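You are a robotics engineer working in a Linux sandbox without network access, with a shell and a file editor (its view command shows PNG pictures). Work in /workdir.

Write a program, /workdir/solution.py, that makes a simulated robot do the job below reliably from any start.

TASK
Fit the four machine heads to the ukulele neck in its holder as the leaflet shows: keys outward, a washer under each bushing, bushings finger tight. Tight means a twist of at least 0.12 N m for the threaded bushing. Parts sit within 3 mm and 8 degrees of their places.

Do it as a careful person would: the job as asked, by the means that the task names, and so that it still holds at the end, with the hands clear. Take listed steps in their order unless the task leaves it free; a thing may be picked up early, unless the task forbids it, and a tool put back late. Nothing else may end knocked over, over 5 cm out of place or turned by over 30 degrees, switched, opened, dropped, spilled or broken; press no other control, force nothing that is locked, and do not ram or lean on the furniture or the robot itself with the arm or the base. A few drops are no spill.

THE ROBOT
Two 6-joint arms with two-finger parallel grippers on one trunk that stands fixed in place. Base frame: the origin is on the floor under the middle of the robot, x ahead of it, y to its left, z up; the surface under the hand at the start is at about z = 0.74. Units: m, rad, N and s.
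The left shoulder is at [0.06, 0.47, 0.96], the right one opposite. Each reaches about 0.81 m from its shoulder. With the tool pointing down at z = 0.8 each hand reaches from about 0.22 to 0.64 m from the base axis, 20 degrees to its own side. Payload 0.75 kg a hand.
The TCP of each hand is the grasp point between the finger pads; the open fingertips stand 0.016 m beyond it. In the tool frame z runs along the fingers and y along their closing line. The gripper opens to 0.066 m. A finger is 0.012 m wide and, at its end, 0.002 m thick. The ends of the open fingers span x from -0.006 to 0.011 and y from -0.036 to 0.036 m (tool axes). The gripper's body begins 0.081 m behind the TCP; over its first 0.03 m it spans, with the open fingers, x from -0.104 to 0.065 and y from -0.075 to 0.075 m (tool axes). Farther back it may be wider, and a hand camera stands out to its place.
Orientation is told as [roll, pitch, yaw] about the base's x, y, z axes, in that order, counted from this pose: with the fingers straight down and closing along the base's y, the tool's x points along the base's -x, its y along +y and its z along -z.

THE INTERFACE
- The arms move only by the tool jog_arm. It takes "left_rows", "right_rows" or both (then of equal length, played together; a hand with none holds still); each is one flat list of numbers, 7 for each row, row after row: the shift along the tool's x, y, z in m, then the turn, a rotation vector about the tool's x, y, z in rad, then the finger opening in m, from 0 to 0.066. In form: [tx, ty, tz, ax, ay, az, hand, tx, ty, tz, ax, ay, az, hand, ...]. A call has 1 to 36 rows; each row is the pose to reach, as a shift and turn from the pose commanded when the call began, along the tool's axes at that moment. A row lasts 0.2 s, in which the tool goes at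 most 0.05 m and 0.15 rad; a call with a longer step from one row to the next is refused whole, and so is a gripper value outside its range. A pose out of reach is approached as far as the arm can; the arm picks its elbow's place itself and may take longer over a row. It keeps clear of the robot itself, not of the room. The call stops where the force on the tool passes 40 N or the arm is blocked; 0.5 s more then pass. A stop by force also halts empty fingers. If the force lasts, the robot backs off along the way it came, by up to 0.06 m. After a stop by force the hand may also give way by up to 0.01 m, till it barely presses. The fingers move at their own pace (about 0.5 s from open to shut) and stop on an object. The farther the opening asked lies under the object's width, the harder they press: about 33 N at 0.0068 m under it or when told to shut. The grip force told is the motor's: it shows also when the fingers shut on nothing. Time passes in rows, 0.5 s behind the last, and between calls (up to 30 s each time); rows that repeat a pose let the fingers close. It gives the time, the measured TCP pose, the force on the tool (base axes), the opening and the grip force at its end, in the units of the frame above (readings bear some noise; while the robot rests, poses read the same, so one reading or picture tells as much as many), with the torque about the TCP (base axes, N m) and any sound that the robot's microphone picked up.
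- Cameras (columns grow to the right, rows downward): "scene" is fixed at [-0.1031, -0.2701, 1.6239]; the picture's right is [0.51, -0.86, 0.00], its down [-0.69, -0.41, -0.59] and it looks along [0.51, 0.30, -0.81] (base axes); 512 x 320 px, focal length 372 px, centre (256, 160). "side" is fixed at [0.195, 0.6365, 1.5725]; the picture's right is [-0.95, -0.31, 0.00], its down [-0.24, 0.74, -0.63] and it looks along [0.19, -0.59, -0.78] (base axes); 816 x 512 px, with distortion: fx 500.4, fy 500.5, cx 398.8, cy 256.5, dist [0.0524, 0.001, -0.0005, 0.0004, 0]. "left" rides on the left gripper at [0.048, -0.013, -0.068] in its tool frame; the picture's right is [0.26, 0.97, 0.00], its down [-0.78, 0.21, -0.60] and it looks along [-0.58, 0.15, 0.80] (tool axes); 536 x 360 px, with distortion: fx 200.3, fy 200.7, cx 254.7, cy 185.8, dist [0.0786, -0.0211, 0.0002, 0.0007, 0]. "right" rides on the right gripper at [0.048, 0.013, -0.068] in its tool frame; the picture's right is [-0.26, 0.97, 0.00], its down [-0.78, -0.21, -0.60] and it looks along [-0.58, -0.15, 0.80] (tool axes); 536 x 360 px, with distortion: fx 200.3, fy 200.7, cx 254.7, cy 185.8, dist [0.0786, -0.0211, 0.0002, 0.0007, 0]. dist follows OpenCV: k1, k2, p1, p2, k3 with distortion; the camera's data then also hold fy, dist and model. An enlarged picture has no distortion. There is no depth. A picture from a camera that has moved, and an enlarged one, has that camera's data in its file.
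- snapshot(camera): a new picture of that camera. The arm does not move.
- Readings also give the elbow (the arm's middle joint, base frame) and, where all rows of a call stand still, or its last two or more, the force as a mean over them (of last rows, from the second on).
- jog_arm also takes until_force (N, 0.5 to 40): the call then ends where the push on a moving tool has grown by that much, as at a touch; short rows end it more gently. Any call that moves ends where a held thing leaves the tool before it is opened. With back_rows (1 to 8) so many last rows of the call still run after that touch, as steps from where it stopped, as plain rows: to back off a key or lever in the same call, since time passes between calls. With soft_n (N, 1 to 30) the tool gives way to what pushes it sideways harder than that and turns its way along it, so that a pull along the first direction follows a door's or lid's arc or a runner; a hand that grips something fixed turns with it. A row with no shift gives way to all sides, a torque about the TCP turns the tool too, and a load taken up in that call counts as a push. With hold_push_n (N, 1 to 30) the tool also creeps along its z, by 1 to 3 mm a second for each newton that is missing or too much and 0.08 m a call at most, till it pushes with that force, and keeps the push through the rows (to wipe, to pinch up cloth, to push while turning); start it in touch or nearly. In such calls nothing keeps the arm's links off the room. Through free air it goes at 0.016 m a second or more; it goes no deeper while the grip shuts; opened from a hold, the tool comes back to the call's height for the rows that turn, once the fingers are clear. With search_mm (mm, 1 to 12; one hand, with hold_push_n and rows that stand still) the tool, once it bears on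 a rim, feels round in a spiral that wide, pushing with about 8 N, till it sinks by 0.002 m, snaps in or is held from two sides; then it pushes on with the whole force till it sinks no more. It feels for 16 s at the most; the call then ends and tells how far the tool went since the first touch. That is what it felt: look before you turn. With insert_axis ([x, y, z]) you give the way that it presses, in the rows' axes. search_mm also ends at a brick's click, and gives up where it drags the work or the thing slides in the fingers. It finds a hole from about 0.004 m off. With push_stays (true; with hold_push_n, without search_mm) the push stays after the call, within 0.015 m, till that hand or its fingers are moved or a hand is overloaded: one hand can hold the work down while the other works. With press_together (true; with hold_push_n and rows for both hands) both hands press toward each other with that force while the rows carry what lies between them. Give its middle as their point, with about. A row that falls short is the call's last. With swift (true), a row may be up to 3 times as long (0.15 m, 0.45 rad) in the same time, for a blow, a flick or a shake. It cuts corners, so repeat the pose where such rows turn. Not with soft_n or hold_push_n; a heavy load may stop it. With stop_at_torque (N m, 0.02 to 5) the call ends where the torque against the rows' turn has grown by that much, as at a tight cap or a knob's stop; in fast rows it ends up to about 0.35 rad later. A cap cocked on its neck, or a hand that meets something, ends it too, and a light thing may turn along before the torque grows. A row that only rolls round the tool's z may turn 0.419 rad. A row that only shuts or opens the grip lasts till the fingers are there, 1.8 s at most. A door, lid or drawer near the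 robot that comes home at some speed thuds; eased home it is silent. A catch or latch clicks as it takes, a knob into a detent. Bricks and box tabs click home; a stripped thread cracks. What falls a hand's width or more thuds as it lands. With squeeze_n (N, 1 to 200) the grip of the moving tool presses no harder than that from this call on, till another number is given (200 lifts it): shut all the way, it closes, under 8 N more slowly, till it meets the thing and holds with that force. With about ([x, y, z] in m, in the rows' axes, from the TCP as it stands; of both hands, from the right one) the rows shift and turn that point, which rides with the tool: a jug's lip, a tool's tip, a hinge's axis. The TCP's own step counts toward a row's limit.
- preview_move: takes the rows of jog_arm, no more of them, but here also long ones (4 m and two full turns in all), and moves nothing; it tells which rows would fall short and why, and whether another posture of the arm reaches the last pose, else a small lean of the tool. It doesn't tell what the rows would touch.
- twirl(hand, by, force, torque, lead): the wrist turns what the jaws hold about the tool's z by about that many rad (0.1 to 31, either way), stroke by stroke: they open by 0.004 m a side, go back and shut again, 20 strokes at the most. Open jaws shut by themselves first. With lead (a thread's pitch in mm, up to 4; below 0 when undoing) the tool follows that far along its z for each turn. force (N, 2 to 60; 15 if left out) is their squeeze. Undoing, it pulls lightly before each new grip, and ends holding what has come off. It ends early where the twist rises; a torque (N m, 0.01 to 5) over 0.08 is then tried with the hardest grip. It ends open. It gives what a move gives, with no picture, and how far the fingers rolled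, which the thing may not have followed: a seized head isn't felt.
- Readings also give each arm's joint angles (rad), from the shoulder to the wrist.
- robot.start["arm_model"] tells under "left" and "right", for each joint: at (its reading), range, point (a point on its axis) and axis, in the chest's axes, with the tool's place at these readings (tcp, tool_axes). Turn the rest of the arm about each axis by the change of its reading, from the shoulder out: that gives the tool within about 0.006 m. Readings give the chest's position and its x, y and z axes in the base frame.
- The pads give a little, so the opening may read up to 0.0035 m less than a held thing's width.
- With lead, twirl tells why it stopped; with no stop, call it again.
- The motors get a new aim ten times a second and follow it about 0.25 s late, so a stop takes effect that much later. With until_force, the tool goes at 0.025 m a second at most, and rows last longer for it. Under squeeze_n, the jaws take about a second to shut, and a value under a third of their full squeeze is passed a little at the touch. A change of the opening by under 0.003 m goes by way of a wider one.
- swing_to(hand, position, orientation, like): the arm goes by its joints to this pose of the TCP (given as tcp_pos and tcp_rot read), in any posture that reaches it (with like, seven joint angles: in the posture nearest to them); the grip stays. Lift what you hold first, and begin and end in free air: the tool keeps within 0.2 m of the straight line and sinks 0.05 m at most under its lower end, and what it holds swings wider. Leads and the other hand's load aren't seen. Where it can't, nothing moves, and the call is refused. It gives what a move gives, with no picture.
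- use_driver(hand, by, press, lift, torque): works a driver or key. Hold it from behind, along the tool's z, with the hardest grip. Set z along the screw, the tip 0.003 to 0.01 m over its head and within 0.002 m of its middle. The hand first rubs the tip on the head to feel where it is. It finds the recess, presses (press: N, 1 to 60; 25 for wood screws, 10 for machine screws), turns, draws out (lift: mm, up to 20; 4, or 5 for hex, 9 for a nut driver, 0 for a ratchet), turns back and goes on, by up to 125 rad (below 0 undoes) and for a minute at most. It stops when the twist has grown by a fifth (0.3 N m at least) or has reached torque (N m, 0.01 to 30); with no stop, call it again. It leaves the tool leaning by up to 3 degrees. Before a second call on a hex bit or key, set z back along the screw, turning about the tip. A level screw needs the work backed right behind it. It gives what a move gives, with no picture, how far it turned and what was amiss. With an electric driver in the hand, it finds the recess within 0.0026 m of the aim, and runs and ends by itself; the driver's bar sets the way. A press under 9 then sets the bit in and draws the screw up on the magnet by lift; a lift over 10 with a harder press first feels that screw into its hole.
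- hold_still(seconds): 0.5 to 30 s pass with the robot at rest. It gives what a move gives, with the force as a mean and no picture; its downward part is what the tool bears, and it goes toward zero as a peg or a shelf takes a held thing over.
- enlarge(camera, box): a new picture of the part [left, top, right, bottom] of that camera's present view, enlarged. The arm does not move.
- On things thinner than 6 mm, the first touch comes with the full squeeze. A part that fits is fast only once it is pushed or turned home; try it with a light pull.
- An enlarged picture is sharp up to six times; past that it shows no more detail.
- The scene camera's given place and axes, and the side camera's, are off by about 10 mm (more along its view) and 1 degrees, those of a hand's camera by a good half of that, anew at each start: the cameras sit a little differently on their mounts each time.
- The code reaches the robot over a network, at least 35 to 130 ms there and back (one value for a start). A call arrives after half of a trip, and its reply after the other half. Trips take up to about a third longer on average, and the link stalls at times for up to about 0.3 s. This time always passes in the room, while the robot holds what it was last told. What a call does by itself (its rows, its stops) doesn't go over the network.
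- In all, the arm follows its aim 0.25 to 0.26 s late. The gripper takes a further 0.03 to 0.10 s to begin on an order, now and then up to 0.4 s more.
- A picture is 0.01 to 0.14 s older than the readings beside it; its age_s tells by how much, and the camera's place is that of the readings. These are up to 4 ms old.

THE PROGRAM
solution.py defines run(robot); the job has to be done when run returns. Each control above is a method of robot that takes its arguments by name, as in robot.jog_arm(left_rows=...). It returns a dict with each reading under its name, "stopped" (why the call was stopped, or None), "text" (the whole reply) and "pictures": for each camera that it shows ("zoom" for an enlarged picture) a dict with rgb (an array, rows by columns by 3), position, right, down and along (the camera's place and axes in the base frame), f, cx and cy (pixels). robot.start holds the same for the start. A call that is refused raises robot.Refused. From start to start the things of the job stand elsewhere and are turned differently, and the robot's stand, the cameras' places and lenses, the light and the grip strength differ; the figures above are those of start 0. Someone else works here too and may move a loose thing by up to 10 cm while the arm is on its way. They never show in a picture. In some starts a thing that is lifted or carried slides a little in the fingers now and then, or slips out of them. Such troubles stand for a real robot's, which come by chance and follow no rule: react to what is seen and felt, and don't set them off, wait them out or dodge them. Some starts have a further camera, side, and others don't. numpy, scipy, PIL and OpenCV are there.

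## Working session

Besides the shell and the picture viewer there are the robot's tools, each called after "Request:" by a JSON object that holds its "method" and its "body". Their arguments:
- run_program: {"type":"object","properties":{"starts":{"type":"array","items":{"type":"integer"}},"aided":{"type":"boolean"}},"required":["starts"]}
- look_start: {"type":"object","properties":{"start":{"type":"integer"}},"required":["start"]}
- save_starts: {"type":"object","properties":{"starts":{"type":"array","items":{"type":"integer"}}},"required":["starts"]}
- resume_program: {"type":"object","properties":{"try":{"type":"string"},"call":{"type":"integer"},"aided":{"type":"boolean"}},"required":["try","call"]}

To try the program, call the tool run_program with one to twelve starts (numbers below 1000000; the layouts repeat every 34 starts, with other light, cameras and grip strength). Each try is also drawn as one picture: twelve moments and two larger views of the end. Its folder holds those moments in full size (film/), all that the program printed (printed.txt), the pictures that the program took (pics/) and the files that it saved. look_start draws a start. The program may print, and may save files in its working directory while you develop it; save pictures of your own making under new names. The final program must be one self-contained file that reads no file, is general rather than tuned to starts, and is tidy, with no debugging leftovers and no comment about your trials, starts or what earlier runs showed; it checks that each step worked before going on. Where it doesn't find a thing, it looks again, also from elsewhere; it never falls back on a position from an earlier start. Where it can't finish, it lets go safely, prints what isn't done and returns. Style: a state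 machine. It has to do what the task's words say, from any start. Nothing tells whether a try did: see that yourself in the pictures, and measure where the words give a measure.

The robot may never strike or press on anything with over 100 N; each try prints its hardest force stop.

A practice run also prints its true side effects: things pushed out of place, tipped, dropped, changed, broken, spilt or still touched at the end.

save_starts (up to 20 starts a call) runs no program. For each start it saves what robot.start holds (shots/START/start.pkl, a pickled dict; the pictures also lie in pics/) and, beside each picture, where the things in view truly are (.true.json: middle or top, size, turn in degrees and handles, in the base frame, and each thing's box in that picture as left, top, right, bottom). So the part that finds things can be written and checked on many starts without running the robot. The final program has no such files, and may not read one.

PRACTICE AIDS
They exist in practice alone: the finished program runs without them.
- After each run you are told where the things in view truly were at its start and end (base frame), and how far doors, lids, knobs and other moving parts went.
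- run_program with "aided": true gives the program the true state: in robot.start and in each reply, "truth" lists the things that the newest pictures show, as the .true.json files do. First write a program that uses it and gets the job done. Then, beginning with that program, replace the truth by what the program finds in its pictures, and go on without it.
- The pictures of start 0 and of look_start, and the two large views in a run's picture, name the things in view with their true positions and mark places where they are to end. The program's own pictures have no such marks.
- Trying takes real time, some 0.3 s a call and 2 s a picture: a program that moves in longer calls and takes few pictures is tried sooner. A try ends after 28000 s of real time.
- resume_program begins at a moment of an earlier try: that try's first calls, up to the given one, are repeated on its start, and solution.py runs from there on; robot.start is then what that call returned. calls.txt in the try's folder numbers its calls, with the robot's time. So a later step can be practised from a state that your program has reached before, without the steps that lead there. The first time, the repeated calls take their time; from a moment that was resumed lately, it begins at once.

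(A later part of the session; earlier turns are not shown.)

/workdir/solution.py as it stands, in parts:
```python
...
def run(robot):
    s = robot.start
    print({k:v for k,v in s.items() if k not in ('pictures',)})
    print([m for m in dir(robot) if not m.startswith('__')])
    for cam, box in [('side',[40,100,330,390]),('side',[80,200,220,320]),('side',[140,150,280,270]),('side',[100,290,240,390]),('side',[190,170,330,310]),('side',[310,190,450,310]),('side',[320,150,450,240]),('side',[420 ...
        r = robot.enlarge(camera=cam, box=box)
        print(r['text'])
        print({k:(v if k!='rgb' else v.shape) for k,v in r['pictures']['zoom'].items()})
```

```bash
cd /workdir; mkdir -p tmp; cat > tmp/ov.py <<'EOF'
import pickle, numpy as np, cv2, json, glob
from PIL import Image
ims=[]
for s in range(20):
    d=pickle.load(open(f'shots/{s}/start.pkl','rb'))
    p=d['pictures']
    print(s, list(p.keys()), d['left_tcp_pos'], d['right_tcp_pos'], d['chest position'], np.round(p['scene']['position'],3), np.round(p['scene']['along'],2), p['scene']['f'], p['scene']['rgb'].shape, p['left']['rgb'].shape,p['left']['f'],p['right']['f'], p['scene'].get('dist'))
    im=p['scene']['rgb'].copy()
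    im=cv2.resize(im,(512,320))
    cv2.putText(im,str(s),(5,20),0,0.7,(255,255,0),2)
    ims.append(im)
for k in range(2):
    g=ims[k*12:k*12+12]
    while len(g)<12: g.append(np.zeros_like(g[0]))
    Image.fromarray(np.vstack([np.hstack(g[i*3:i*3+3]) for i in range(4)])).save(f'tmp/ov{k}.png')
for s in range(20):
    th={}
    for f in glob.glob(f'shots/{s}/pics/*.true.json'):
        for t in json.load(open(f))['things']:
            th[(t['name'],tuple(t['centre']))]=t
    print('---',s)
    for n in sorted(set(k[0] for k in th)):
        print('  ',n,[ (t['centre'],t['yaw'],t['tilt']) if n not in('washer',) else t['centre'] for k,t in th.items() if k[0]==n], set(tuple(t['size']) for k,t in th.items() if k[0]==n))
EOF
python3 tmp/ov.py
```

```text
0 ['scene', 'right', 'left', 'side'] [0.2821, 0.0602, 1.0425] [0.3615, -0.3024, 1.0011] [0.0001, -0.0, 0.96] [-0.103 -0.27   1.624] [ 0.51  0.3  -0.81] 371.5 (320, 512, 3) (360, 536, 3) 200.3 200.3 None
1 ['scene', 'right', 'left', 'side'] [0.3323, 0.1183, 1.0063] [0.3621, -0.2076, 1.0319] [0.0001, -0.0, 0.96] [ 0.444 -0.638  1.359] [-0.15  0.78 -0.61] 336.4 (320, 512, 3) (360, 536, 3) 200.3 200.3 None
2 ['scene', 'right', 'left', 'side'] [0.3514, -0.0086, 0.9636] [0.3928, -0.389, 1.082] [-0.0002, -0.0001, 0.9601] [ 0.771 -0.232  1.644] [-0.41  0.21 -0.89] 359.1 (320, 512, 3) (360, 536, 3) 200.3 200.3 None
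3 ['scene', 'right', 'left', 'side'] [0.3493, 0.0462, 1.0227] [0.3422, -0.2389, 1.0575] [0.0, 0.0002, 0.96] [-0.224 -0.348  1.407] [ 0.67  0.44 -0.59] 404.1 (320, 512, 3) (360, 536, 3) 200.3 200.3 None
4 ['scene', 'right', 'left', 'side'] [0.3848, 0.1589, 0.9657] [0.3583, -0.2126, 1.0587] [-0.0001, -0.0002, 0.96] [-0.212 -0.378  1.406] [ 0.6   0.48 -0.64] 439.6 (320, 512, 3) (360, 536, 3) 200.3 200.3 None
5 ['scene', 'right', 'left', 'side'] [0.3427, 0.083, 1.027] [0.3906, -0.2621, 1.0303] [0.0001, -0.0002, 0.9601] [ 0.241 -0.724  1.396] [ 0.23  0.78 -0.58] 387.3 (320, 512, 3) (360, 536, 3) 200.3 200.3 None
6 ['scene', 'right', 'left', 'side'] [0.3433, 0.077, 0.9647] [0.3784, -0.2634, 1.0534] [-0.0, 0.0, 0.9601] [-0.272 -0.502  1.37 ] [ 0.67  0.51 -0.55] 439.6 (320, 512, 3) (360, 536, 3) 200.3 200.3 None
7 ['scene', 'right', 'left', 'side'] [0.26, 0.1271, 1.093] [0.2682, -0.1061, 1.0801] [-0.0, 0.0002, 0.9599] [ 0.726 -0.272  1.633] [-0.37  0.37 -0.86] 317.8 (320, 512, 3) (360, 536, 3) 200.3 200.3 None
8 ['scene', 'right', 'left', 'side'] [0.2781, 0.0781, 1.0536] [0.3046, -0.1792, 1.0758] [-0.0001, -0.0001, 0.96] [ 0.322 -0.462  1.61 ] [ 0.23  0.5  -0.83] 338.1 (320, 512, 3) (360, 536, 3) 200.3 200.3 None
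9 ['scene', 'right', 'left', 'side'] [0.3254, 0.1373, 1.0047] [0.3673, -0.1981, 1.0434] [-0.0, 0.0001, 0.9599] [ 0.03  -0.346  1.664] [ 0.38  0.42 -0.82] 386.8 (320, 512, 3) (360, 536, 3) 200.3 200.3 None
10 ['scene', 'right', 'left', 'side'] [0.3489, 0.0485, 0.9872] [0.4401, -0.3063, 1.0135] [-0.0, -0.0001, 0.9599] [0.173 0.1   1.783] [ 0.23 -0.12 -0.97] 439.6 (320, 512, 3) (360, 536, 3) 200.3 200.3 None
11 ['scene', 'right', 'left', 'side'] [0.3491, 0.0436, 0.9642] [0.3415, -0.2414, 1.0864] [-0.0, 0.0001, 0.9601] [0.08  0.929 1.062] [ 0.4  -0.9  -0.19] 439.6 (320, 512, 3) (360, 536, 3) 200.3 200.3 None
12 ['scene', 'right', 'left', 'side'] [0.319, 0.1518, 1.0358] [0.3666, -0.1988, 1.0402] [0.0002, -0.0, 0.9601] [ 0.192 -0.774  1.755] [ 0.13  0.69 -0.71] 439.6 (320, 512, 3) (360, 536, 3) 200.3 200.3 None
13 ['scene', 'right', 'left', 'side'] [0.3459, 0.0663, 1.0081] [0.4136, -0.3299, 1.0456] [0.0001, -0.0001, 0.9599] [ 0.176 -0.75   1.361] [ 0.25  0.75 -0.61] 439.6 (320, 512, 3) (360, 536, 3) 200.3 200.3 None
14 ['scene', 'right', 'left', 'side'] [0.3427, 0.0795, 0.9653] [0.3516, -0.2257, 1.0546] [0.0001, -0.0001, 0.9602] [-0.112 -0.391  1.586] [ 0.51  0.4  -0.76] 399.8 (320, 512, 3) (360, 536, 3) 200.3 200.3 None
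15 ['scene', 'right', 'left', 'side'] [0.3489, 0.0435, 0.964] [0.3695, -0.287, 0.991] [-0.0001, 0.0001, 0.9601] [-0.007 -0.324  1.573] [ 0.47  0.39 -0.79] 343.8 (320, 512, 3) (360, 536, 3) 200.3 200.3 None
16 ['scene', 'right', 'left', 'side'] [0.3514, 0.0056, 0.9639] [0.4251, -0.3615, 0.9976] [0.0002, 0.0001, 0.96] [-0.141  0.683  1.286] [ 0.53 -0.73 -0.44] 439.6 (320, 512, 3) (360, 536, 3) 200.3 200.3 None
17 ['scene', 'right', 'left', 'side'] [0.3356, 0.1075, 1.0025] [0.3672, -0.1973, 1.0044] [0.0, -0.0001, 0.9598] [ 0.219 -0.65   1.416] [ 0.27  0.75 -0.61] 375.9 (320, 512, 3) (360, 536, 3) 200.3 200.3 None
18 ['scene', 'right', 'left', 'side'] [0.3267, 0.1344, 1.0221] [0.3282, -0.1301, 1.0039] [-0.0001, -0.0001, 0.96] [ 0.785 -0.193  1.617] [-0.42  0.3  -0.86] 349.7 (320, 512, 3) (360, 536, 3) 200.3 200.3 None
19 ['scene', 'right', 'left', 'side'] [0.3432, 0.0806, 0.9655] [0.3992, -0.2683, 0.9948] [0.0001, 0.0001, 0.96] [ 0.771 -0.196  1.63 ] [-0.41  0.26 -0.88] 347.3 (320, 512, 3) (360, 536, 3) 200.3 200.3 None
--- 0
   bass ukulele neck [([0.294, 0.169, 0.754], -89.0, 0)] {(0.446, 0.082, 0.028)}
   machine head [([0.552, -0.104, 0.765], -102.0, 0), ([0.383, 0.256, 0.765], 158.0, 0), ([0.485, -0.185, 0.765], -84.0, 0), ([0.467, -0.115, 0.765], -118.0, 0)] {(0.03, 0.058, 0.05)}
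   threaded bushing [([0.534, -0.233, 0.747], 40.0, 0), ([0.553, -0.181, 0.747], 40.0, 0), ([0.208, -0.115, 0.747], -159.0, 0), ([0.382, -0.086, 0.747], -115.0, 0)] {(0.017, 0.02, 0.014)}
   washer [[0.265, -0.133, 0.759], [0.265, -0.178, 0.759], [0.265, -0.223, 0.759], [0.265, -0.268, 0.759]] {(0.021, 0.021, 0.002)}
   washer board [([0.29, -0.2, 0.749], -90.0, 0)] {(0.18, 0.11, 0.018)}
--- 1
   bass ukulele neck [([0.333, 0.239, 0.754], -97.0, 0)] {(0.446, 0.082, 0.028)}
   machine head [([0.478, -0.062, 0.765], 20.0, 0), ([0.637, -0.077, 0.765], -26.0, 0), ([0.546, -0.188, 0.765], -96.0, 0), ([0.238, -0.067, 0.765], 171.0, 0)] {(0.03, 0.058, 0.05)}
   threaded bushing [([0.455, -0.126, 0.747], -85.0, 0), ([0.417, -0.255, 0.747], -141.0, 0), ([0.323, -0.242, 0.747], -106.0, 0), ([0.577, -0.106, 0.747], -51.0, 0)] {(0.017, 0.02, 0.014)}
   washer [[0.319, -0.057, 0.759], [0.322, -0.102, 0.759], [0.324, -0.147, 0.759], [0.327, -0.192, 0.759]] {(0.021, 0.021, 0.002)}
   washer board [([0.348, -0.123, 0.749], -87.0, 0)] {(0.18, 0.11, 0.018)}
--- 2
   bass ukulele neck [([0.279, 0.185, 0.754], -80.0, 0)] {(0.446, 0.082, 0.028)}
   leaflet [([0.7, 0.16, 0.873], -90.0, 0)] {(0.42, 0.193, 0.265)}
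   machine head [([0.451, -0.13, 0.765], 7.0, 0), ([0.498, -0.22, 0.765], 65.0, 0), ([0.562, -0.096, 0.765], 85.0, 0), ([0.379, -0.238, 0.765], 92.0, 0)] {(0.03, 0.058, 0.05)}
   threaded bushing [([0.281, -0.273, 0.757], -123.0, 0), ([0.449, -0.315, 0.747], 50.0, 0), ([0.247, -0.076, 0.747], 57.0, 0), ([0.62, -0.233, 0.747], 100.0, 0)] {(0.017, 0.02, 0.014)}
   washer [[0.249, -0.141, 0.759], [0.247, -0.186, 0.759], [0.244, -0.231, 0.759], [0.242, -0.276, 0.759]] {(0.021, 0.021, 0.002)}
   washer board [([0.27, -0.21, 0.749], -93.0, 0)] {(0.18, 0.11, 0.018)}
--- 3
   bass ukulele neck [([0.267, 0.272, 0.754], -83.0, 0)] {(0.446, 0.082, 0.028)}
   leaflet [([0.733, 0.086, 0.873], -98.0, 0)] {(0.42, 0.193, 0.265)}
   machine head [([0.395, -0.065, 0.765], 102.0, 0), ([0.56, -0.092, 0.765], 151.0, 0), ([0.457, -0.135, 0.765], 111.0, 0), ([0.419, -0.217, 0.765], 43.0, 0)] {(0.03, 0.058, 0.05)}
   threaded bushing [([0.391, -0.124, 0.749], -108.0, 90), ([0.503, -0.059, 0.747], -141.0, 0), ([0.21, -0.13, 0.747], -22.0, 0), ([0.498, -0.228, 0.747], 106.0, 0)] {(0.017, 0.02, 0.014)}
   washer [[0.265, -0.083, 0.759], [0.265, -0.128, 0.759], [0.265, -0.173, 0.759], [0.265, -0.218, 0.759]] {(0.021, 0.021, 0.002)}
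   washer board [([0.29, -0.15, 0.749], -90.0, 0)] {(0.18, 0.11, 0.018)}
--- 4
   bass ukulele neck [([0.309, 0.264, 0.754], -99.0, 0)] {(0.446, 0.082, 0.028)}
   control knob [([0.35, 0.55, 0.758], -90.0, 0)] {(0.025, 0.024, 0.016)}
   leaflet [([0.709, 0.209, 0.873], -106.0, 0)] {(0.42, 0.193, 0.265)}
   machine head [([0.471, -0.087, 0.765], -32.0, 0), ([0.652, -0.115, 0.765], -52.0, 0), ([0.202, 0.054, 0.765], -176.0, 0), ([0.551, -0.13, 0.765], 23.0, 0)] {(0.03, 0.058, 0.05)}
   threaded bushing [([0.248, 0.002, 0.747], 178.0, 0), ([0.432, -0.046, 0.747], 109.0, 180), ([0.397, -0.088, 0.747], 89.0, 0), ([0.335, -0.007, 0.747], 103.0, 0)] {(0.017, 0.02, 0.014)}
   washer [[0.265, -0.083, 0.759], [0.265, -0.128, 0.759], [0.265, -0.173, 0.759], [0.265, -0.218, 0.759]] {(0.021, 0.021, 0.002)}
   washer board [([0.29, -0.15, 0.749], -90.0, 0)] {(0.18, 0.11, 0.018)}
--- 5
   bass ukulele neck [([0.393, 0.143, 0.754], -92.0, 0)] {(0.446, 0.082, 0.028)}
   machine head [([0.535, -0.098, 0.765], 104.0, 0), ([0.615, -0.158, 0.765], 104.0, 0), ([0.57, -0.268, 0.765], 161.0, 0), ([0.692, -0.273, 0.765], -133.0, 0)] {(0.03, 0.058, 0.05)}
   threaded bushing [([0.512, -0.16, 0.747], -171.0, 0), ([0.625, -0.217, 0.747], -72.0, 0), ([0.678, -0.144, 0.747], -168.0, 0), ([0.298, -0.22, 0.747], -52.0, 0)] {(0.017, 0.02, 0.014)}
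   washer [[0.365, -0.133, 0.759], [0.365, -0.178, 0.759], [0.365, -0.223, 0.759], [0.365, -0.268, 0.759]] {(0.021, 0.021, 0.002)}
   washer board [([0.39, -0.2, 0.749], -90.0, 0)] {(0.18, 0.11, 0.018)}
--- 6
   bass ukulele neck [([0.274, 0.182, 0.754], -91.0, 0)] {(0.446, 0.082, 0.028)}
   leaflet [([0.7, 0.081, 0.873], -101.0, 0)] {(0.42, 0.193, 0.265)}
   machine head [([0.635, -0.206, 0.765], -104.0, 0), ([0.376, -0.279, 0.765], 11.0, 0), ([0.42, -0.115, 0.765], -50.0, 0), ([0.514, -0.139, 0.765], -112.0, 0)] {(0.03, 0.058, 0.05)}
   threaded bushing [([0.656, -0.268, 0.747], 124.0, 0), ([0.356, 0.134, 0.747], -52.0, 0), ([0.474, -0.198, 0.747], 57.0, 0), ([0.565, -0.215, 0.747], 18.0, 0)] {(0.017, 0.02, 0.014)}
   washer [[0.258, -0.112, 0.759], [0.253, -0.157, 0.759], [0.249, -0.202, 0.759], [0.244, -0.246, 0.759]] {(0.021, 0.021, 0.002)}
   washer board [([0.276, -0.182, 0.749], -96.0, 0)] {(0.18, 0.11, 0.018)}
--- 7
   bass ukulele neck [([0.285, 0.326, 0.754], -93.0, 0)] {(0.446, 0.082, 0.028)}
   machine head [([0.438, -0.044, 0.765], -106.0, 0), ([0.616, -0.132, 0.765], 129.0, 0), ([0.393, 0.011, 0.765], -94.0, 0), ([0.477, -0.139, 0.765], -64.0, 0)] {(0.03, 0.058, 0.05)}
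   threaded bushing [([0.364, 0.19, 0.747], 7.0, 0), ([0.304, 0.038, 0.747], -93.0, 0), ([0.495, 0.005, 0.747], 174.0, 0), ([0.414, -0.097, 0.747], -65.0, 0)] {(0.017, 0.02, 0.014)}
   washer [[0.24, -0.033, 0.759], [0.246, -0.078, 0.759], [0.252, -0.122, 0.759], [0.259, -0.167, 0.759]] {(0.021, 0.021, 0.002)}
   washer board [([0.274, -0.096, 0.749], -82.0, 0)] {(0.18, 0.11, 0.018)}
--- 8
   bass ukulele neck [([0.33, 0.229, 0.754], -95.0, 0)] {(0.446, 0.082, 0.028)}
   machine head [([0.443, -0.037, 0.765], -131.0, 0), ([0.628, -0.05, 0.765], -19.0, 0), ([0.495, -0.131, 0.765], -56.0, 0), ([0.512, -0.195, 0.765], 93.0, 0)] {(0.03, 0.058, 0.05)}
   threaded bushing [([0.61, -0.22, 0.747], -61.0, 0), ([0.564, -0.053, 0.747], -11.0, 0), ([0.528, -0.037, 0.747], 81.0, 0), ([0.423, -0.211, 0.747], 5.0, 0)] {(0.017, 0.02, 0.014)}
   washer [[0.31, -0.106, 0.759], [0.311, -0.151, 0.759], [0.311, -0.196, 0.759], [0.312, -0.241, 0.759]] {(0.021, 0.021, 0.002)}
   washer board [([0.336, -0.173, 0.749], -89.0, 0)] {(0.18, 0.11, 0.018)}
--- 9
   bass ukulele neck [([0.34, 0.213, 0.754], -90.0, 0)] {(0.446, 0.082, 0.028)}
   leaflet [([0.726, 0.143, 0.873], -92.0, 0)] {(0.42, 0.193, 0.265)}
   machine head [([0.266, 0.068, 0.765], 180.0, 0), ([0.462, -0.051, 0.765], 126.0, 0), ([0.681, -0.184, 0.765], -112.0, 0), ([0.581, -0.196, 0.765], 48.0, 0)] {(0.03, 0.058, 0.05)}
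   threaded bushing [([0.483, -0.159, 0.747], 179.0, 0), ([0.423, 0.184, 0.747], -112.0, 0), ([0.275, -0.147, 0.747], 81.0, 0), ([0.41, 0.074, 0.747], -70.0, 0)] {(0.017, 0.02, 0.014)}
   washer [[0.324, -0.092, 0.759], [0.326, -0.137, 0.759], [0.329, -0.181, 0.759], [0.331, -0.226, 0.759]] {(0.021, 0.021, 0.002)}
   washer board [([0.352, -0.158, 0.749], -87.0, 0)] {(0.18, 0.11, 0.018)}
--- 10
   bass ukulele neck [([0.245, 0.16, 0.754], -88.0, 0)] {(0.446, 0.082, 0.028)}
   leaflet [([0.722, 0.146, 0.873], -88.0, 0)] {(0.42, 0.193, 0.265)}
   machine head [([0.413, -0.132, 0.765], 84.0, 0), ([0.585, -0.235, 0.765], 88.0, 0), ([0.419, -0.221, 0.765], -87.0, 0), ([0.565, -0.086, 0.765], -16.0, 0)] {(0.03, 0.058, 0.05)}
   threaded bushing [([0.499, -0.105, 0.747], -144.0, 0), ([0.209, -0.128, 0.747], 55.0, 0), ([0.617, -0.148, 0.747], 115.0, 0), ([0.507, -0.164, 0.747], 92.0, 0)] {(0.017, 0.02, 0.014)}
   washer [[0.282, -0.143, 0.759], [0.282, -0.188, 0.759], [0.281, -0.233, 0.759], [0.281, -0.278, 0.759]] {(0.021, 0.021, 0.002)}
   washer board [([0.306, -0.211, 0.749], -90.0, 0)] {(0.18, 0.11, 0.018)}
--- 11
   bass ukulele neck [([0.269, 0.135, 0.754], -101.0, 0)] {(0.446, 0.082, 0.028)}
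   leaflet [([0.718, 0.147, 0.873], -89.0, 0)] {(0.42, 0.193, 0.265)}
   machine head [([0.417, -0.267, 0.765], -20.0, 0), ([0.49, -0.139, 0.765], 98.0, 0), ([0.407, -0.166, 0.765], -107.0, 0), ([0.636, -0.236, 0.765], -57.0, 0)] {(0.03, 0.058, 0.05)}
   threaded bushing [([0.385, 0.245, 0.747], -122.0, 0), ([0.414, -0.093, 0.747], -102.0, 0), ([0.539, -0.082, 0.747], -55.0, 0), ([0.351, -0.226, 0.747], -152.0, 0)] {(0.017, 0.02, 0.014)}
   washer [[0.238, -0.154, 0.759], [0.238, -0.199, 0.759], [0.238, -0.244, 0.759], [0.239, -0.289, 0.759]] {(0.021, 0.021, 0.002)}
   washer board [([0.263, -0.221, 0.749], -90.0, 0)] {(0.18, 0.11, 0.018)}
--- 12
   bass ukulele neck [([0.306, 0.3, 0.754], -90.0, 0)] {(0.446, 0.082, 0.028)}
   machine head [([0.451, -0.11, 0.765], 2.0, 0), ([0.618, -0.002, 0.765], 69.0, 0), ([0.484, -0.012, 0.765], -164.0, 0), ([0.531, -0.08, 0.765], 99.0, 0)] {(0.03, 0.058, 0.05)}
   threaded bushing [([0.26, -0.141, 0.747], -137.0, 0), ([0.274, 0.046, 0.747], -18.0, 0), ([0.363, -0.205, 0.747], -106.0, 0), ([0.408, 0.072, 0.747], 93.0, 0)] {(0.017, 0.02, 0.014)}
   washer [[0.315, -0.033, 0.759], [0.315, -0.078, 0.759], [0.315, -0.123, 0.759], [0.315, -0.168, 0.759]] {(0.021, 0.021, 0.002)}
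   washer board [([0.34, -0.1, 0.749], -90.0, 0)] {(0.18, 0.11, 0.018)}
--- 13
   bass ukulele neck [([0.302, 0.153, 0.754], -91.0, 0)] {(0.446, 0.082, 0.028)}
   leaflet [([0.661, 0.178, 0.873], -86.0, 0)] {(0.42, 0.193, 0.265)}
   machine head [([0.413, -0.126, 0.765], -108.0, 0), ([0.523, -0.104, 0.765], 126.0, 0), ([0.613, -0.266, 0.765], -83.0, 0), ([0.611, -0.188, 0.765], -63.0, 0)] {(0.03, 0.058, 0.05)}
   threaded bushing [([0.377, -0.076, 0.747], 73.0, 0), ([0.489, -0.201, 0.747], -27.0, 0), ([0.214, -0.039, 0.747], 137.0, 0), ([0.426, -0.261, 0.747], 91.0, 0)] {(0.017, 0.02, 0.014)}
   washer [[0.249, -0.117, 0.759], [0.252, -0.162, 0.759], [0.255, -0.207, 0.759], [0.258, -0.252, 0.759]] {(0.021, 0.021, 0.002)}
   washer board [([0.279, -0.183, 0.749], -86.0, 0)] {(0.18, 0.11, 0.018)}
--- 14
   bass ukulele neck [([0.3, 0.221, 0.754], -86.0, 0)] {(0.446, 0.082, 0.028)}
   leaflet [([0.743, 0.1, 0.873], -94.0, 0)] {(0.42, 0.193, 0.265)}
   machine head [([0.632, -0.237, 0.765], -172.0, 0), ([0.539, -0.174, 0.765], -90.0, 0), ([0.503, -0.274, 0.765], 112.0, 0), ([0.407, -0.158, 0.765], 163.0, 0)] {(0.03, 0.058, 0.05)}
   threaded bushing [([0.545, -0.103, 0.747], -142.0, 0), ([0.392, -0.292, 0.747], -171.0, 0), ([0.291, -0.042, 0.747], 36.0, 0), ([0.247, -0.053, 0.747], -104.0, 0)] {(0.017, 0.02, 0.014)}
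   washer [[0.265, -0.133, 0.759], [0.265, -0.178, 0.759], [0.265, -0.223, 0.759], [0.265, -0.268, 0.759]] {(0.021, 0.021, 0.002)}
   washer board [([0.29, -0.2, 0.749], -90.0, 0)] {(0.18, 0.11, 0.018)}
--- 15
   bass ukulele neck [([0.347, 0.258, 0.754], -87.0, 0)] {(0.446, 0.082, 0.028)}
   machine head [([0.496, -0.059, 0.765], 126.0, 0), ([0.617, -0.064, 0.765], -58.0, 0), ([0.462, -0.164, 0.765], -64.0, 0), ([0.595, -0.147, 0.765], 112.0, 0)] {(0.03, 0.058, 0.05)}
   threaded bushing [([0.545, -0.231, 0.747], -118.0, 0), ([0.423, -0.058, 0.747], -137.0, 0), ([0.471, -0.253, 0.747], -77.0, 0), ([0.425, -0.213, 0.747], 115.0, 180)] {(0.017, 0.02, 0.014)}
   washer [[0.315, -0.083, 0.759], [0.315, -0.128, 0.759], [0.315, -0.173, 0.759], [0.315, -0.218, 0.759]] {(0.021, 0.021, 0.002)}
   washer board [([0.34, -0.15, 0.749], -90.0, 0)] {(0.18, 0.11, 0.018)}
--- 16
   bass ukulele neck [([0.347, 0.102, 0.754], -88.0, 0)] {(0.446, 0.082, 0.028)}
   leaflet [([0.766, 0.077, 0.873], -92.0, 0)] {(0.42, 0.193, 0.265)}
   machine head [([0.49, -0.242, 0.765], 25.0, 0), ([0.507, -0.155, 0.765], -176.0, 0), ([0.442, -0.32, 0.765], 130.0, 0), ([0.7, -0.191, 0.765], 33.0, 0)] {(0.03, 0.058, 0.05)}
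   threaded bushing [([0.253, -0.099, 0.747], 15.0, 0), ([0.742, -0.261, 0.747], 165.0, 0), ([0.508, -0.334, 0.747], 42.0, 0), ([0.432, -0.162, 0.747], 114.0, 0)] {(0.017, 0.02, 0.014)}
   washer [[0.315, -0.183, 0.759], [0.315, -0.228, 0.759], [0.315, -0.273, 0.759], [0.315, -0.318, 0.759]] {(0.021, 0.021, 0.002)}
   washer board [([0.34, -0.25, 0.749], -90.0, 0)] {(0.18, 0.11, 0.018)}
--- 17
   bass ukulele neck [([0.313, 0.212, 0.754], -87.0, 0)] {(0.446, 0.082, 0.028)}
   leaflet [([0.748, 0.15, 0.873], -87.0, 0)] {(0.42, 0.193, 0.265)}
   machine head [([0.445, -0.21, 0.765], -2.0, 0), ([0.561, -0.1, 0.765], 154.0, 0), ([0.468, -0.102, 0.765], -104.0, 0), ([0.631, -0.214, 0.765], 38.0, 0)] {(0.03, 0.058, 0.05)}
   threaded bushing [([0.424, 0.27, 0.747], 140.0, 0), ([0.27, -0.171, 0.747], 15.0, 0), ([0.614, 0.018, 0.747], 139.0, 0), ([0.551, -0.236, 0.747], -148.0, 0)] {(0.017, 0.02, 0.014)}
   washer [[0.332, -0.086, 0.759], [0.331, -0.131, 0.759], [0.33, -0.176, 0.759], [0.329, -0.221, 0.759]] {(0.021, 0.021, 0.002)}
   washer board [([0.356, -0.154, 0.749], -91.0, 0)] {(0.18, 0.11, 0.018)}
--- 18
   bass ukulele neck [([0.331, 0.296, 0.754], -82.0, 0)] {(0.446, 0.082, 0.028)}
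   machine head [([0.524, -0.194, 0.765], 118.0, 0), ([0.615, -0.108, 0.765], -10.0, 0), ([0.568, -0.006, 0.765], -78.0, 0), ([0.447, -0.129, 0.765], 153.0, 0)] {(0.03, 0.058, 0.05)}
   threaded bushing [([0.45, -0.02, 0.747], -108.0, 0), ([0.566, -0.059, 0.747], 118.0, 0), ([0.461, -0.06, 0.747], 144.0, 0), ([0.261, 0.041, 0.747], -83.0, 0)] {(0.017, 0.02, 0.014)}
   washer [[0.296, -0.028, 0.759], [0.304, -0.072, 0.759], [0.312, -0.117, 0.759], [0.319, -0.161, 0.759]] {(0.021, 0.021, 0.002)}
   washer board [([0.333, -0.09, 0.749], -80.0, 0)] {(0.18, 0.11, 0.018)}
--- 19
   bass ukulele neck [([0.321, 0.203, 0.754], -94.0, 0)] {(0.446, 0.082, 0.028)}
   leaflet [([0.769, 0.079, 0.873], -90.0, 0)] {(0.42, 0.193, 0.265)}
   machine head [([0.583, -0.198, 0.765], -77.0, 0), ([0.42, -0.089, 0.765], 107.0, 0), ([0.507, -0.126, 0.765], -100.0, 0), ([0.436, -0.223, 0.765], 107.0, 0)] {(0.03, 0.058, 0.05)}
   threaded bushing [([0.609, -0.15, 0.747], 79.0, 0), ([0.603, -0.029, 0.747], -59.0, 0), ([0.622, 0.028, 0.747], -152.0, 0), ([0.406, -0.035, 0.747], 168.0, 0)] {(0.017, 0.02, 0.014)}
   washer [[0.28, -0.101, 0.759], [0.281, -0.146, 0.759], [0.282, -0.191, 0.759], [0.283, -0.236, 0.759]] {(0.021, 0.021, 0.002)}
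   washer board [([0.306, -0.168, 0.749], -89.0, 0)] {(0.18, 0.11, 0.018)}
```

View /workdir/tmp/ov0.png

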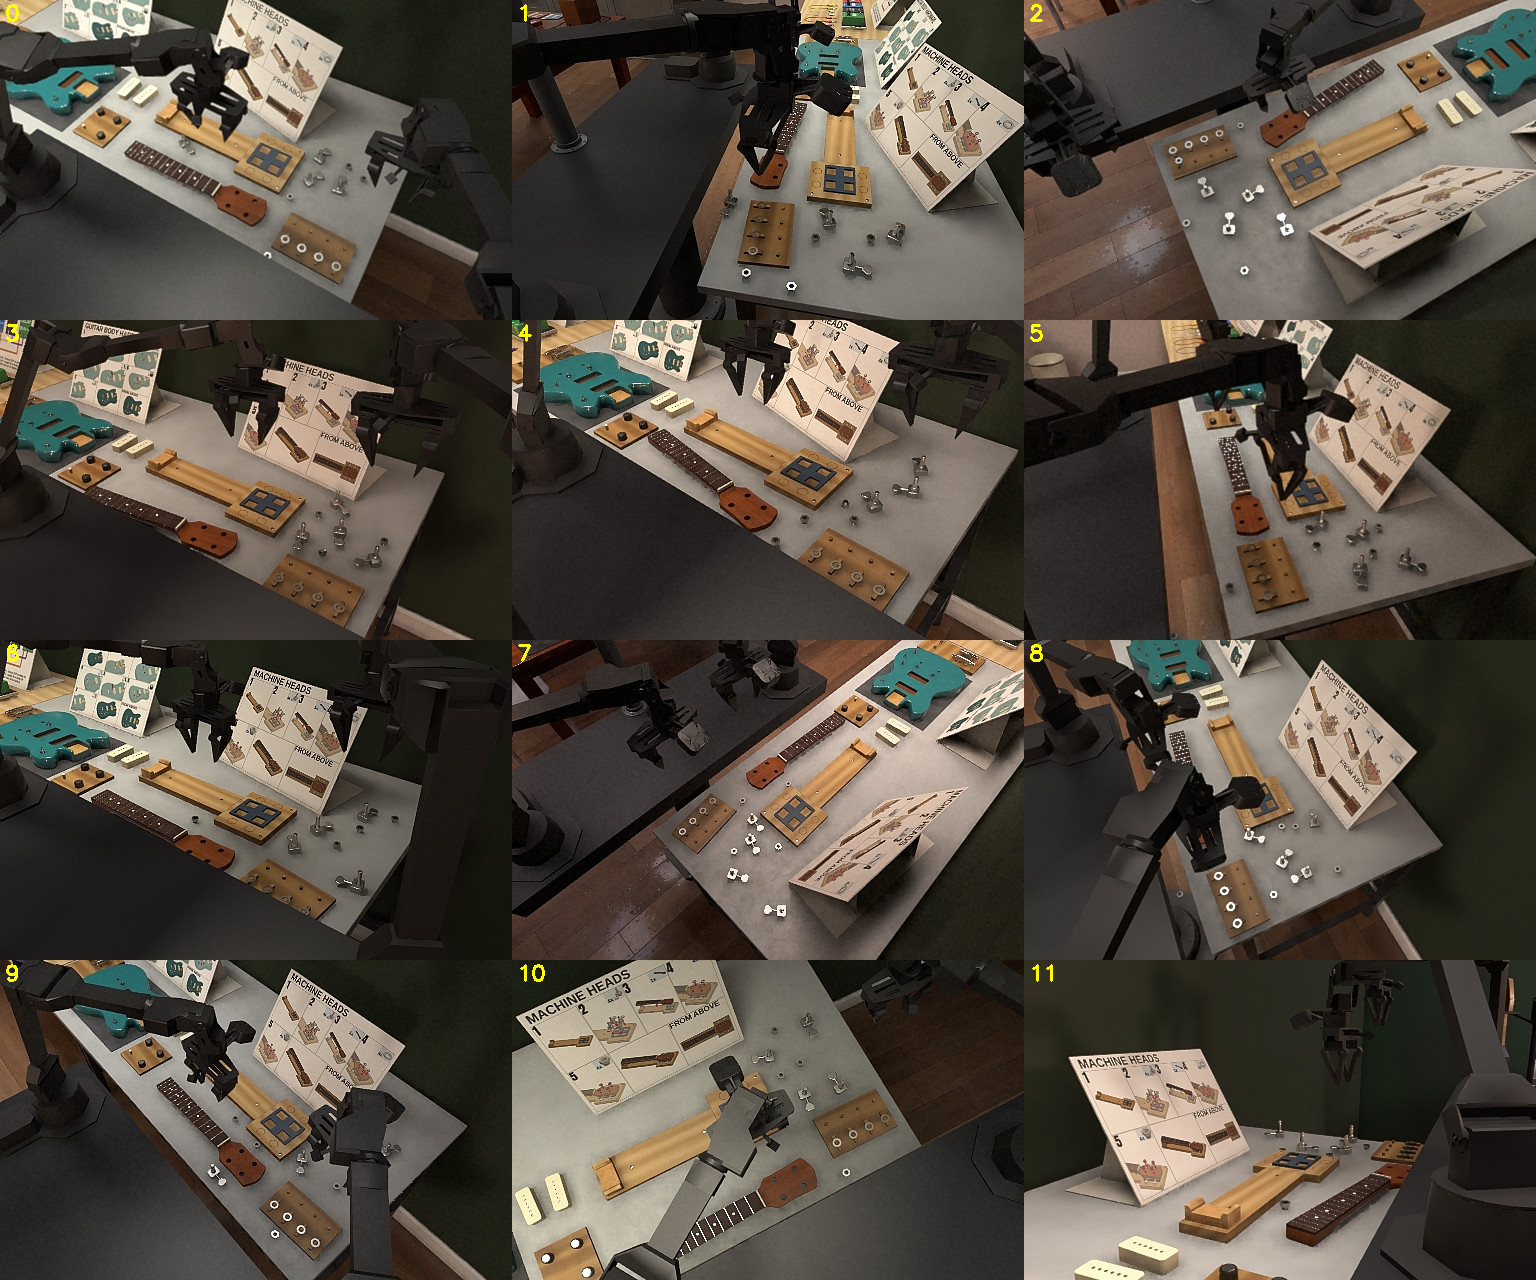

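View /workdir/tmp/ov1.png

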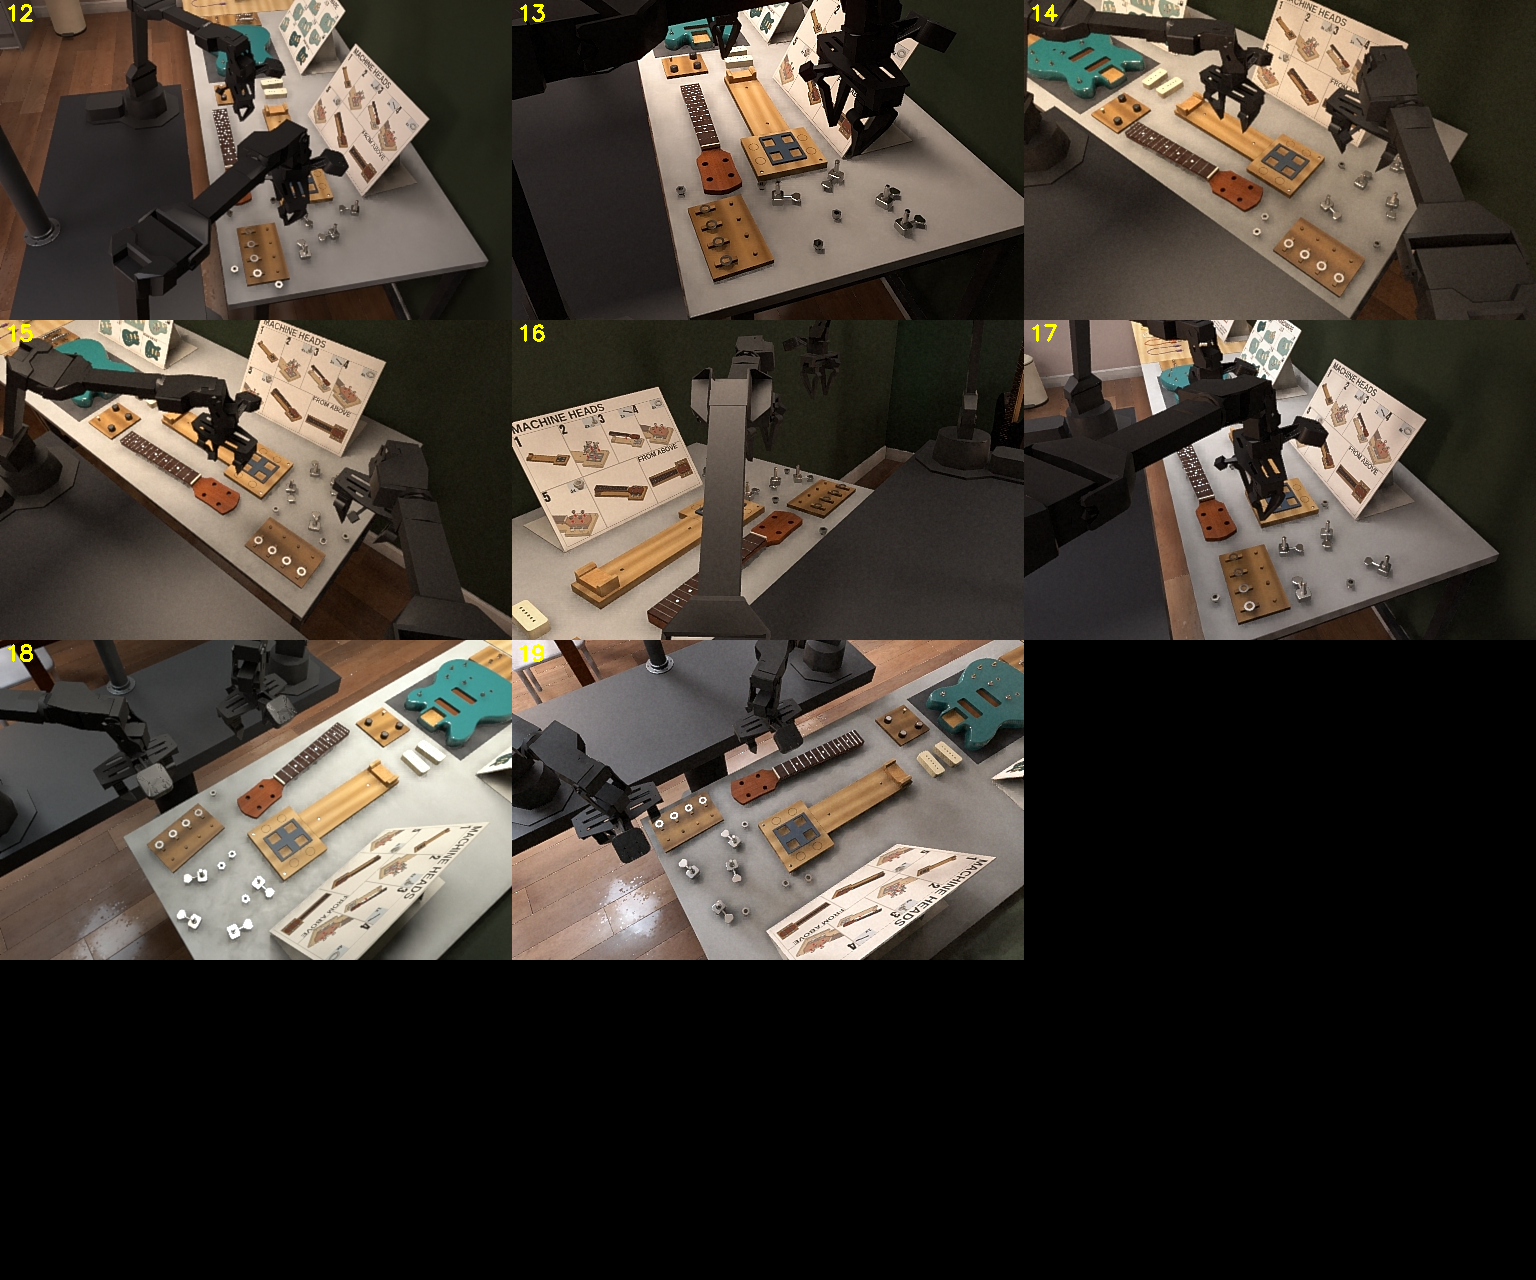

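```bash
cd /workdir; python3 -c "
import cv2,scipy,numpy;print(cv2.__version__,scipy.__version__,numpy.__version__)"; which gcc g++ cc; cat > solution.py <<'EOF'
import pickle, time, os
import numpy as np
from scipy.spatial.transform import Rotation as Rot
R0=np.diag([-1.,1,-1])
def rot(rpy): return Rot.from_euler('xyz',rpy).as_matrix()@R0
def run(robot):
    print(os.getcwd(), os.listdir('.'), os.path.exists('/workdir/tmp'))
    st={'r':robot.start}
    log=[]
    def pose(h): 
        r=st['r']; return np.array(r[h+'_tcp_pos']), rot(r[h+'_tcp_rot'])
    def go(h,p,rpy,gap=0.066,hold=0,**kw):
        p0,Ra=pose(h); Rb=rot(rpy)
        d=Ra.T@(np.array(p)-p0); w=Rot.from_matrix(Ra.T@Rb).as_rotvec()
        n=int(max(1,np.ceil(np.linalg.norm(d)/0.03),np.ceil(np.linalg.norm(w)/0.12)))
        rows=[]
        for i in list(range(1,n+1))+[n]*hold: rows+=list(d*i/n)+list(w*i/n)+[gap]
        t=time.time()
        r=robot.jog_arm(**{h+'_rows':[float(x) for x in rows]},**kw); st['r']=r
        p1,R1=pose(h)
        print(h,'rows',n,'t',r['time'],'real',round(time.time()-t,2),'err mm',np.round((p1-p)*1000,1),'deg',np.round(np.degrees(Rot.from_matrix(R1@Rb.T).as_rotvec()),2),'F',r[h+'_force'],list(r['pictures']) if 'pictures' in r else None, r['stopped'])
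        return r
    def snap(h,box=None):
        t=time.time()
        r=robot.snapshot(camera=h) if box is None else robot.enlarge(camera=h,box=box)
        print('pic real',round(time.time()-t,2), list(r.keys()))
        return r
    r=go('left',[0.3,0.3,1.0],[0,0,0]); print(r['text'])
    for i in range(4): go('right',[0.45,0.0,0.88],[0,0,0])
    snap('right')
    for i in range(4): go('right',[0.467,-0.115,0.83],[0,0,0])
    snap('right')
    snap('right',[170,60,380,200])
    for i in range(4): go('right',[0.382,-0.086,0.79],[0,0,0],gap=0.03)
    snap('right')
    snap('right',[170,60,380,200])
    for i in range(4): go('right',[0.382,-0.086,0.79],[0,0,0],gap=0.0)
    snap('right')
    snap('right',[170,60,380,200])
    for i in range(4): go('right',[0.265,-0.133,0.80],[0,0,0],gap=0.03)
    snap('right')
    snap('right',[170,60,380,200])
    snap('side',[420,160,560,250])
    r=robot.hold_still(seconds=1); print(r['text'])
    r=robot.preview_move(right_rows=[-0.6,0,0,0,0,0,0.03]); print(r)
EOF
```

```text
4.12.0 1.16.1 2.3.5
which: no gcc in (/usr/local/sbin:/usr/local/bin:/usr/sbin:/usr/bin:/sbin:/bin)
which: no g++ in (/usr/local/sbin:/usr/local/bin:/usr/sbin:/usr/bin:/sbin:/bin)
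which: no cc in (/usr/local/sbin:/usr/local/bin:/usr/sbin:/usr/bin:/sbin:/bin)
```

Request:
{"method": "run_program", "body": {"starts": [0]}}

```text
start 0: the program ran to its end; ended at 25 s after 33 calls; force stops 0; side effects: none; picture: runs/004_start0/film.png
truly, at the start (base frame, m): machine head middle [0.552, -0.104, 0.765], turned -102.0 degrees; machine head middle [0.383, 0.256, 0.765], turned 158.0 degrees; machine head middle [0.485, -0.185, 0.765], turned -84.0 degrees; machine head middle [0.467, -0.115, 0.765], turned -118.0 degrees; bass ukulele neck middle [0.294, 0.169, 0.754], turned -89.0 degrees; washer middle [0.265, -0.133, 0.759], turned -90.0 degrees; washer middle [0.265, -0.178, 0.759], turned -90.0 degrees; washer middle [0.265, -0.223, 0.759], turned -90.0 degrees; washer middle [0.265, -0.268, 0.759], turned -90.0 degrees; threaded bushing middle [0.534, -0.233, 0.747], turned 40.0 degrees; threaded bushing middle [0.553, -0.181, 0.747], turned 40.0 degrees; threaded bushing middle [0.208, -0.115, 0.747], turned -159.0 degrees; threaded bushing middle [0.382, -0.086, 0.747], turned -115.0 degrees; washer board middle [0.29, -0.2, 0.749], turned -90.0 degrees
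truly, at the end (base frame, m): machine head middle [0.552, -0.104, 0.765], turned -102.0 degrees; machine head middle [0.383, 0.256, 0.765], turned 158.0 degrees; machine head middle [0.485, -0.185, 0.765], turned -84.0 degrees; machine head middle [0.467, -0.115, 0.765], turned -118.0 degrees; bass ukulele neck middle [0.294, 0.169, 0.754], turned -89.0 degrees; washer middle [0.265, -0.133, 0.759], turned -90.0 degrees; washer middle [0.265, -0.178, 0.759], turned -90.0 degrees; washer middle [0.265, -0.223, 0.759], turned -90.0 degrees; washer middle [0.265, -0.268, 0.759], turned -90.0 degrees; threaded bushing middle [0.534, -0.233, 0.747], turned 40.0 degrees; threaded bushing middle [0.553, -0.181, 0.747], turned 40.0 degrees; threaded bushing middle [0.208, -0.115, 0.747], turned -159.0 degrees; threaded bushing middle [0.382, -0.086, 0.747], turned -115.0 degrees; washer board middle [0.29, -0.2, 0.749], turned -90.0 degrees; control knob middle [0.28, 0.5, 0.758], turned -90.0 degrees; control knob middle [0.35, 0.5, 0.758], turned -90.0 degrees
, 'taken', 'pictures']
pic real 0.48 ['stopped', 'text', '2.61 times; it has an f, cx and cy of its own', 'pictures']
right rows 1 t 16.9 real 0.99 err mm [ 0.2 -1.1  0.8] deg [ 0.11 -0.   -0.17] F [0.6, 0.0, -4.6] [] None
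right rows 1 t 17.7 real 0.79 err mm [ 0.3 -1.   1. ] deg [ 0.11 -0.   -0.29] F [0.8, -0.7, -2.9] [] None
right rows 1 t 18.4 real 0.55 err mm [ 0.5 -0.6  1.3] deg [ 0.11 -0.11 -0.17] F [-2.9, -2.8, -2.4] [] None
right rows 1 t 19.2 real 0.39 err mm [1.2 1.7 4.3] deg [ 0.17 -0.17  0.11] F [-4.1, -6.0, -1.3] [] None
pic real 0.57 ['stopped', 'text', 'taken', 'pictures']
pic real 0.52 ['stopped', 'text', '2.61 times; it has an f, cx and cy of its own', 'pictures']
right rows 5 t 20.9 real 0.96 err mm [ 0.8  1.9 -3.8] deg [-0.4 -0.   0.4] F [4.7, 8.1, -3.5] [] None
right rows 1 t 21.6 real 0.47 err mm [-0.8 -0.9 -0.5] deg [-0.17 -0.17  0.11] F [5.1, 8.5, -4.5] [] None
right rows 1 t 22.4 real 0.56 err mm [-1.  -0.8 -0.4] deg [0.11 0.17 0.23] F [2.0, 5.8, -5.7] [] None
right rows 1 t 23.1 real 0.61 err mm [ 0.7 -1.5 -0.1] deg [-0.   -0.11 -0.17] F [2.1, 2.7, -6.0] [] None
pic real 0.67 ['stopped', 'text', 'taken', 'pictures']
pic real 0.52 ['stopped', 'text', '2.61 times; it has an f, cx and cy of its own', 'pictures']
pic real 1.1 ['stopped', 'text', '5.68 times; it has an f, cx and cy of its own', 'pictures']
time: 24.9
left_tcp_pos: [0.2994, 0.2989, 0.9984]
left_tcp_rot: [-0.005, 0.003, 0.005]
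left_force: [2.8, -2.3, -0.2]
left_mean force: [2.85, -2.36, -0.13]
left_torque: [0.07, 0.04, 0.04]
left_finger_gap: 0.0659
left_grasp_force: 0.2
left_joint angles: [0.616, -0.19, 0.0, 1.988, 0.005, 1.344, 0.62]
left_elbow: [0.0621, 0.4688, 1.266]
right_tcp_pos: [0.2658, -0.1343, 0.8003]
right_tcp_rot: [0.0, -0.002, -0.003]
right_force: [1.7, 1.7, -5.9]
right_mean force: [1.73, 2.68, -5.76]
right_torque: [0.13, -0.02, -0.07]
right_finger_gap: 0.03
right_grasp_force: 0.0
right_joint angles: [1.023, 0.424, 0.0, 1.916, -0.002, 0.799, 1.026]
right_elbow: [0.1531, -0.318, 1.2093]
chest position: [0.0001, -0.0, 0.96]
chest axes: [[1.0, 0.0, 0.0], [0.0, 1.0, 0.0], [0.0, 0.0, 1.0]]
{'stopped': None, 'text': 'right hand would fall short: row 1 (row 1: joint 2 at its end (1 is at the shoulder); short by 0.304 m and 0.0 rad; no clear posture reaches the last pose from here)', 'right hand would fall short': 'row 1 (row 1: joint 2 at its end (1 is at the shoulder); short by 0.304 m and 0.0 rad; no clear posture reaches the last pose from here)', 'pictures': {}}
```

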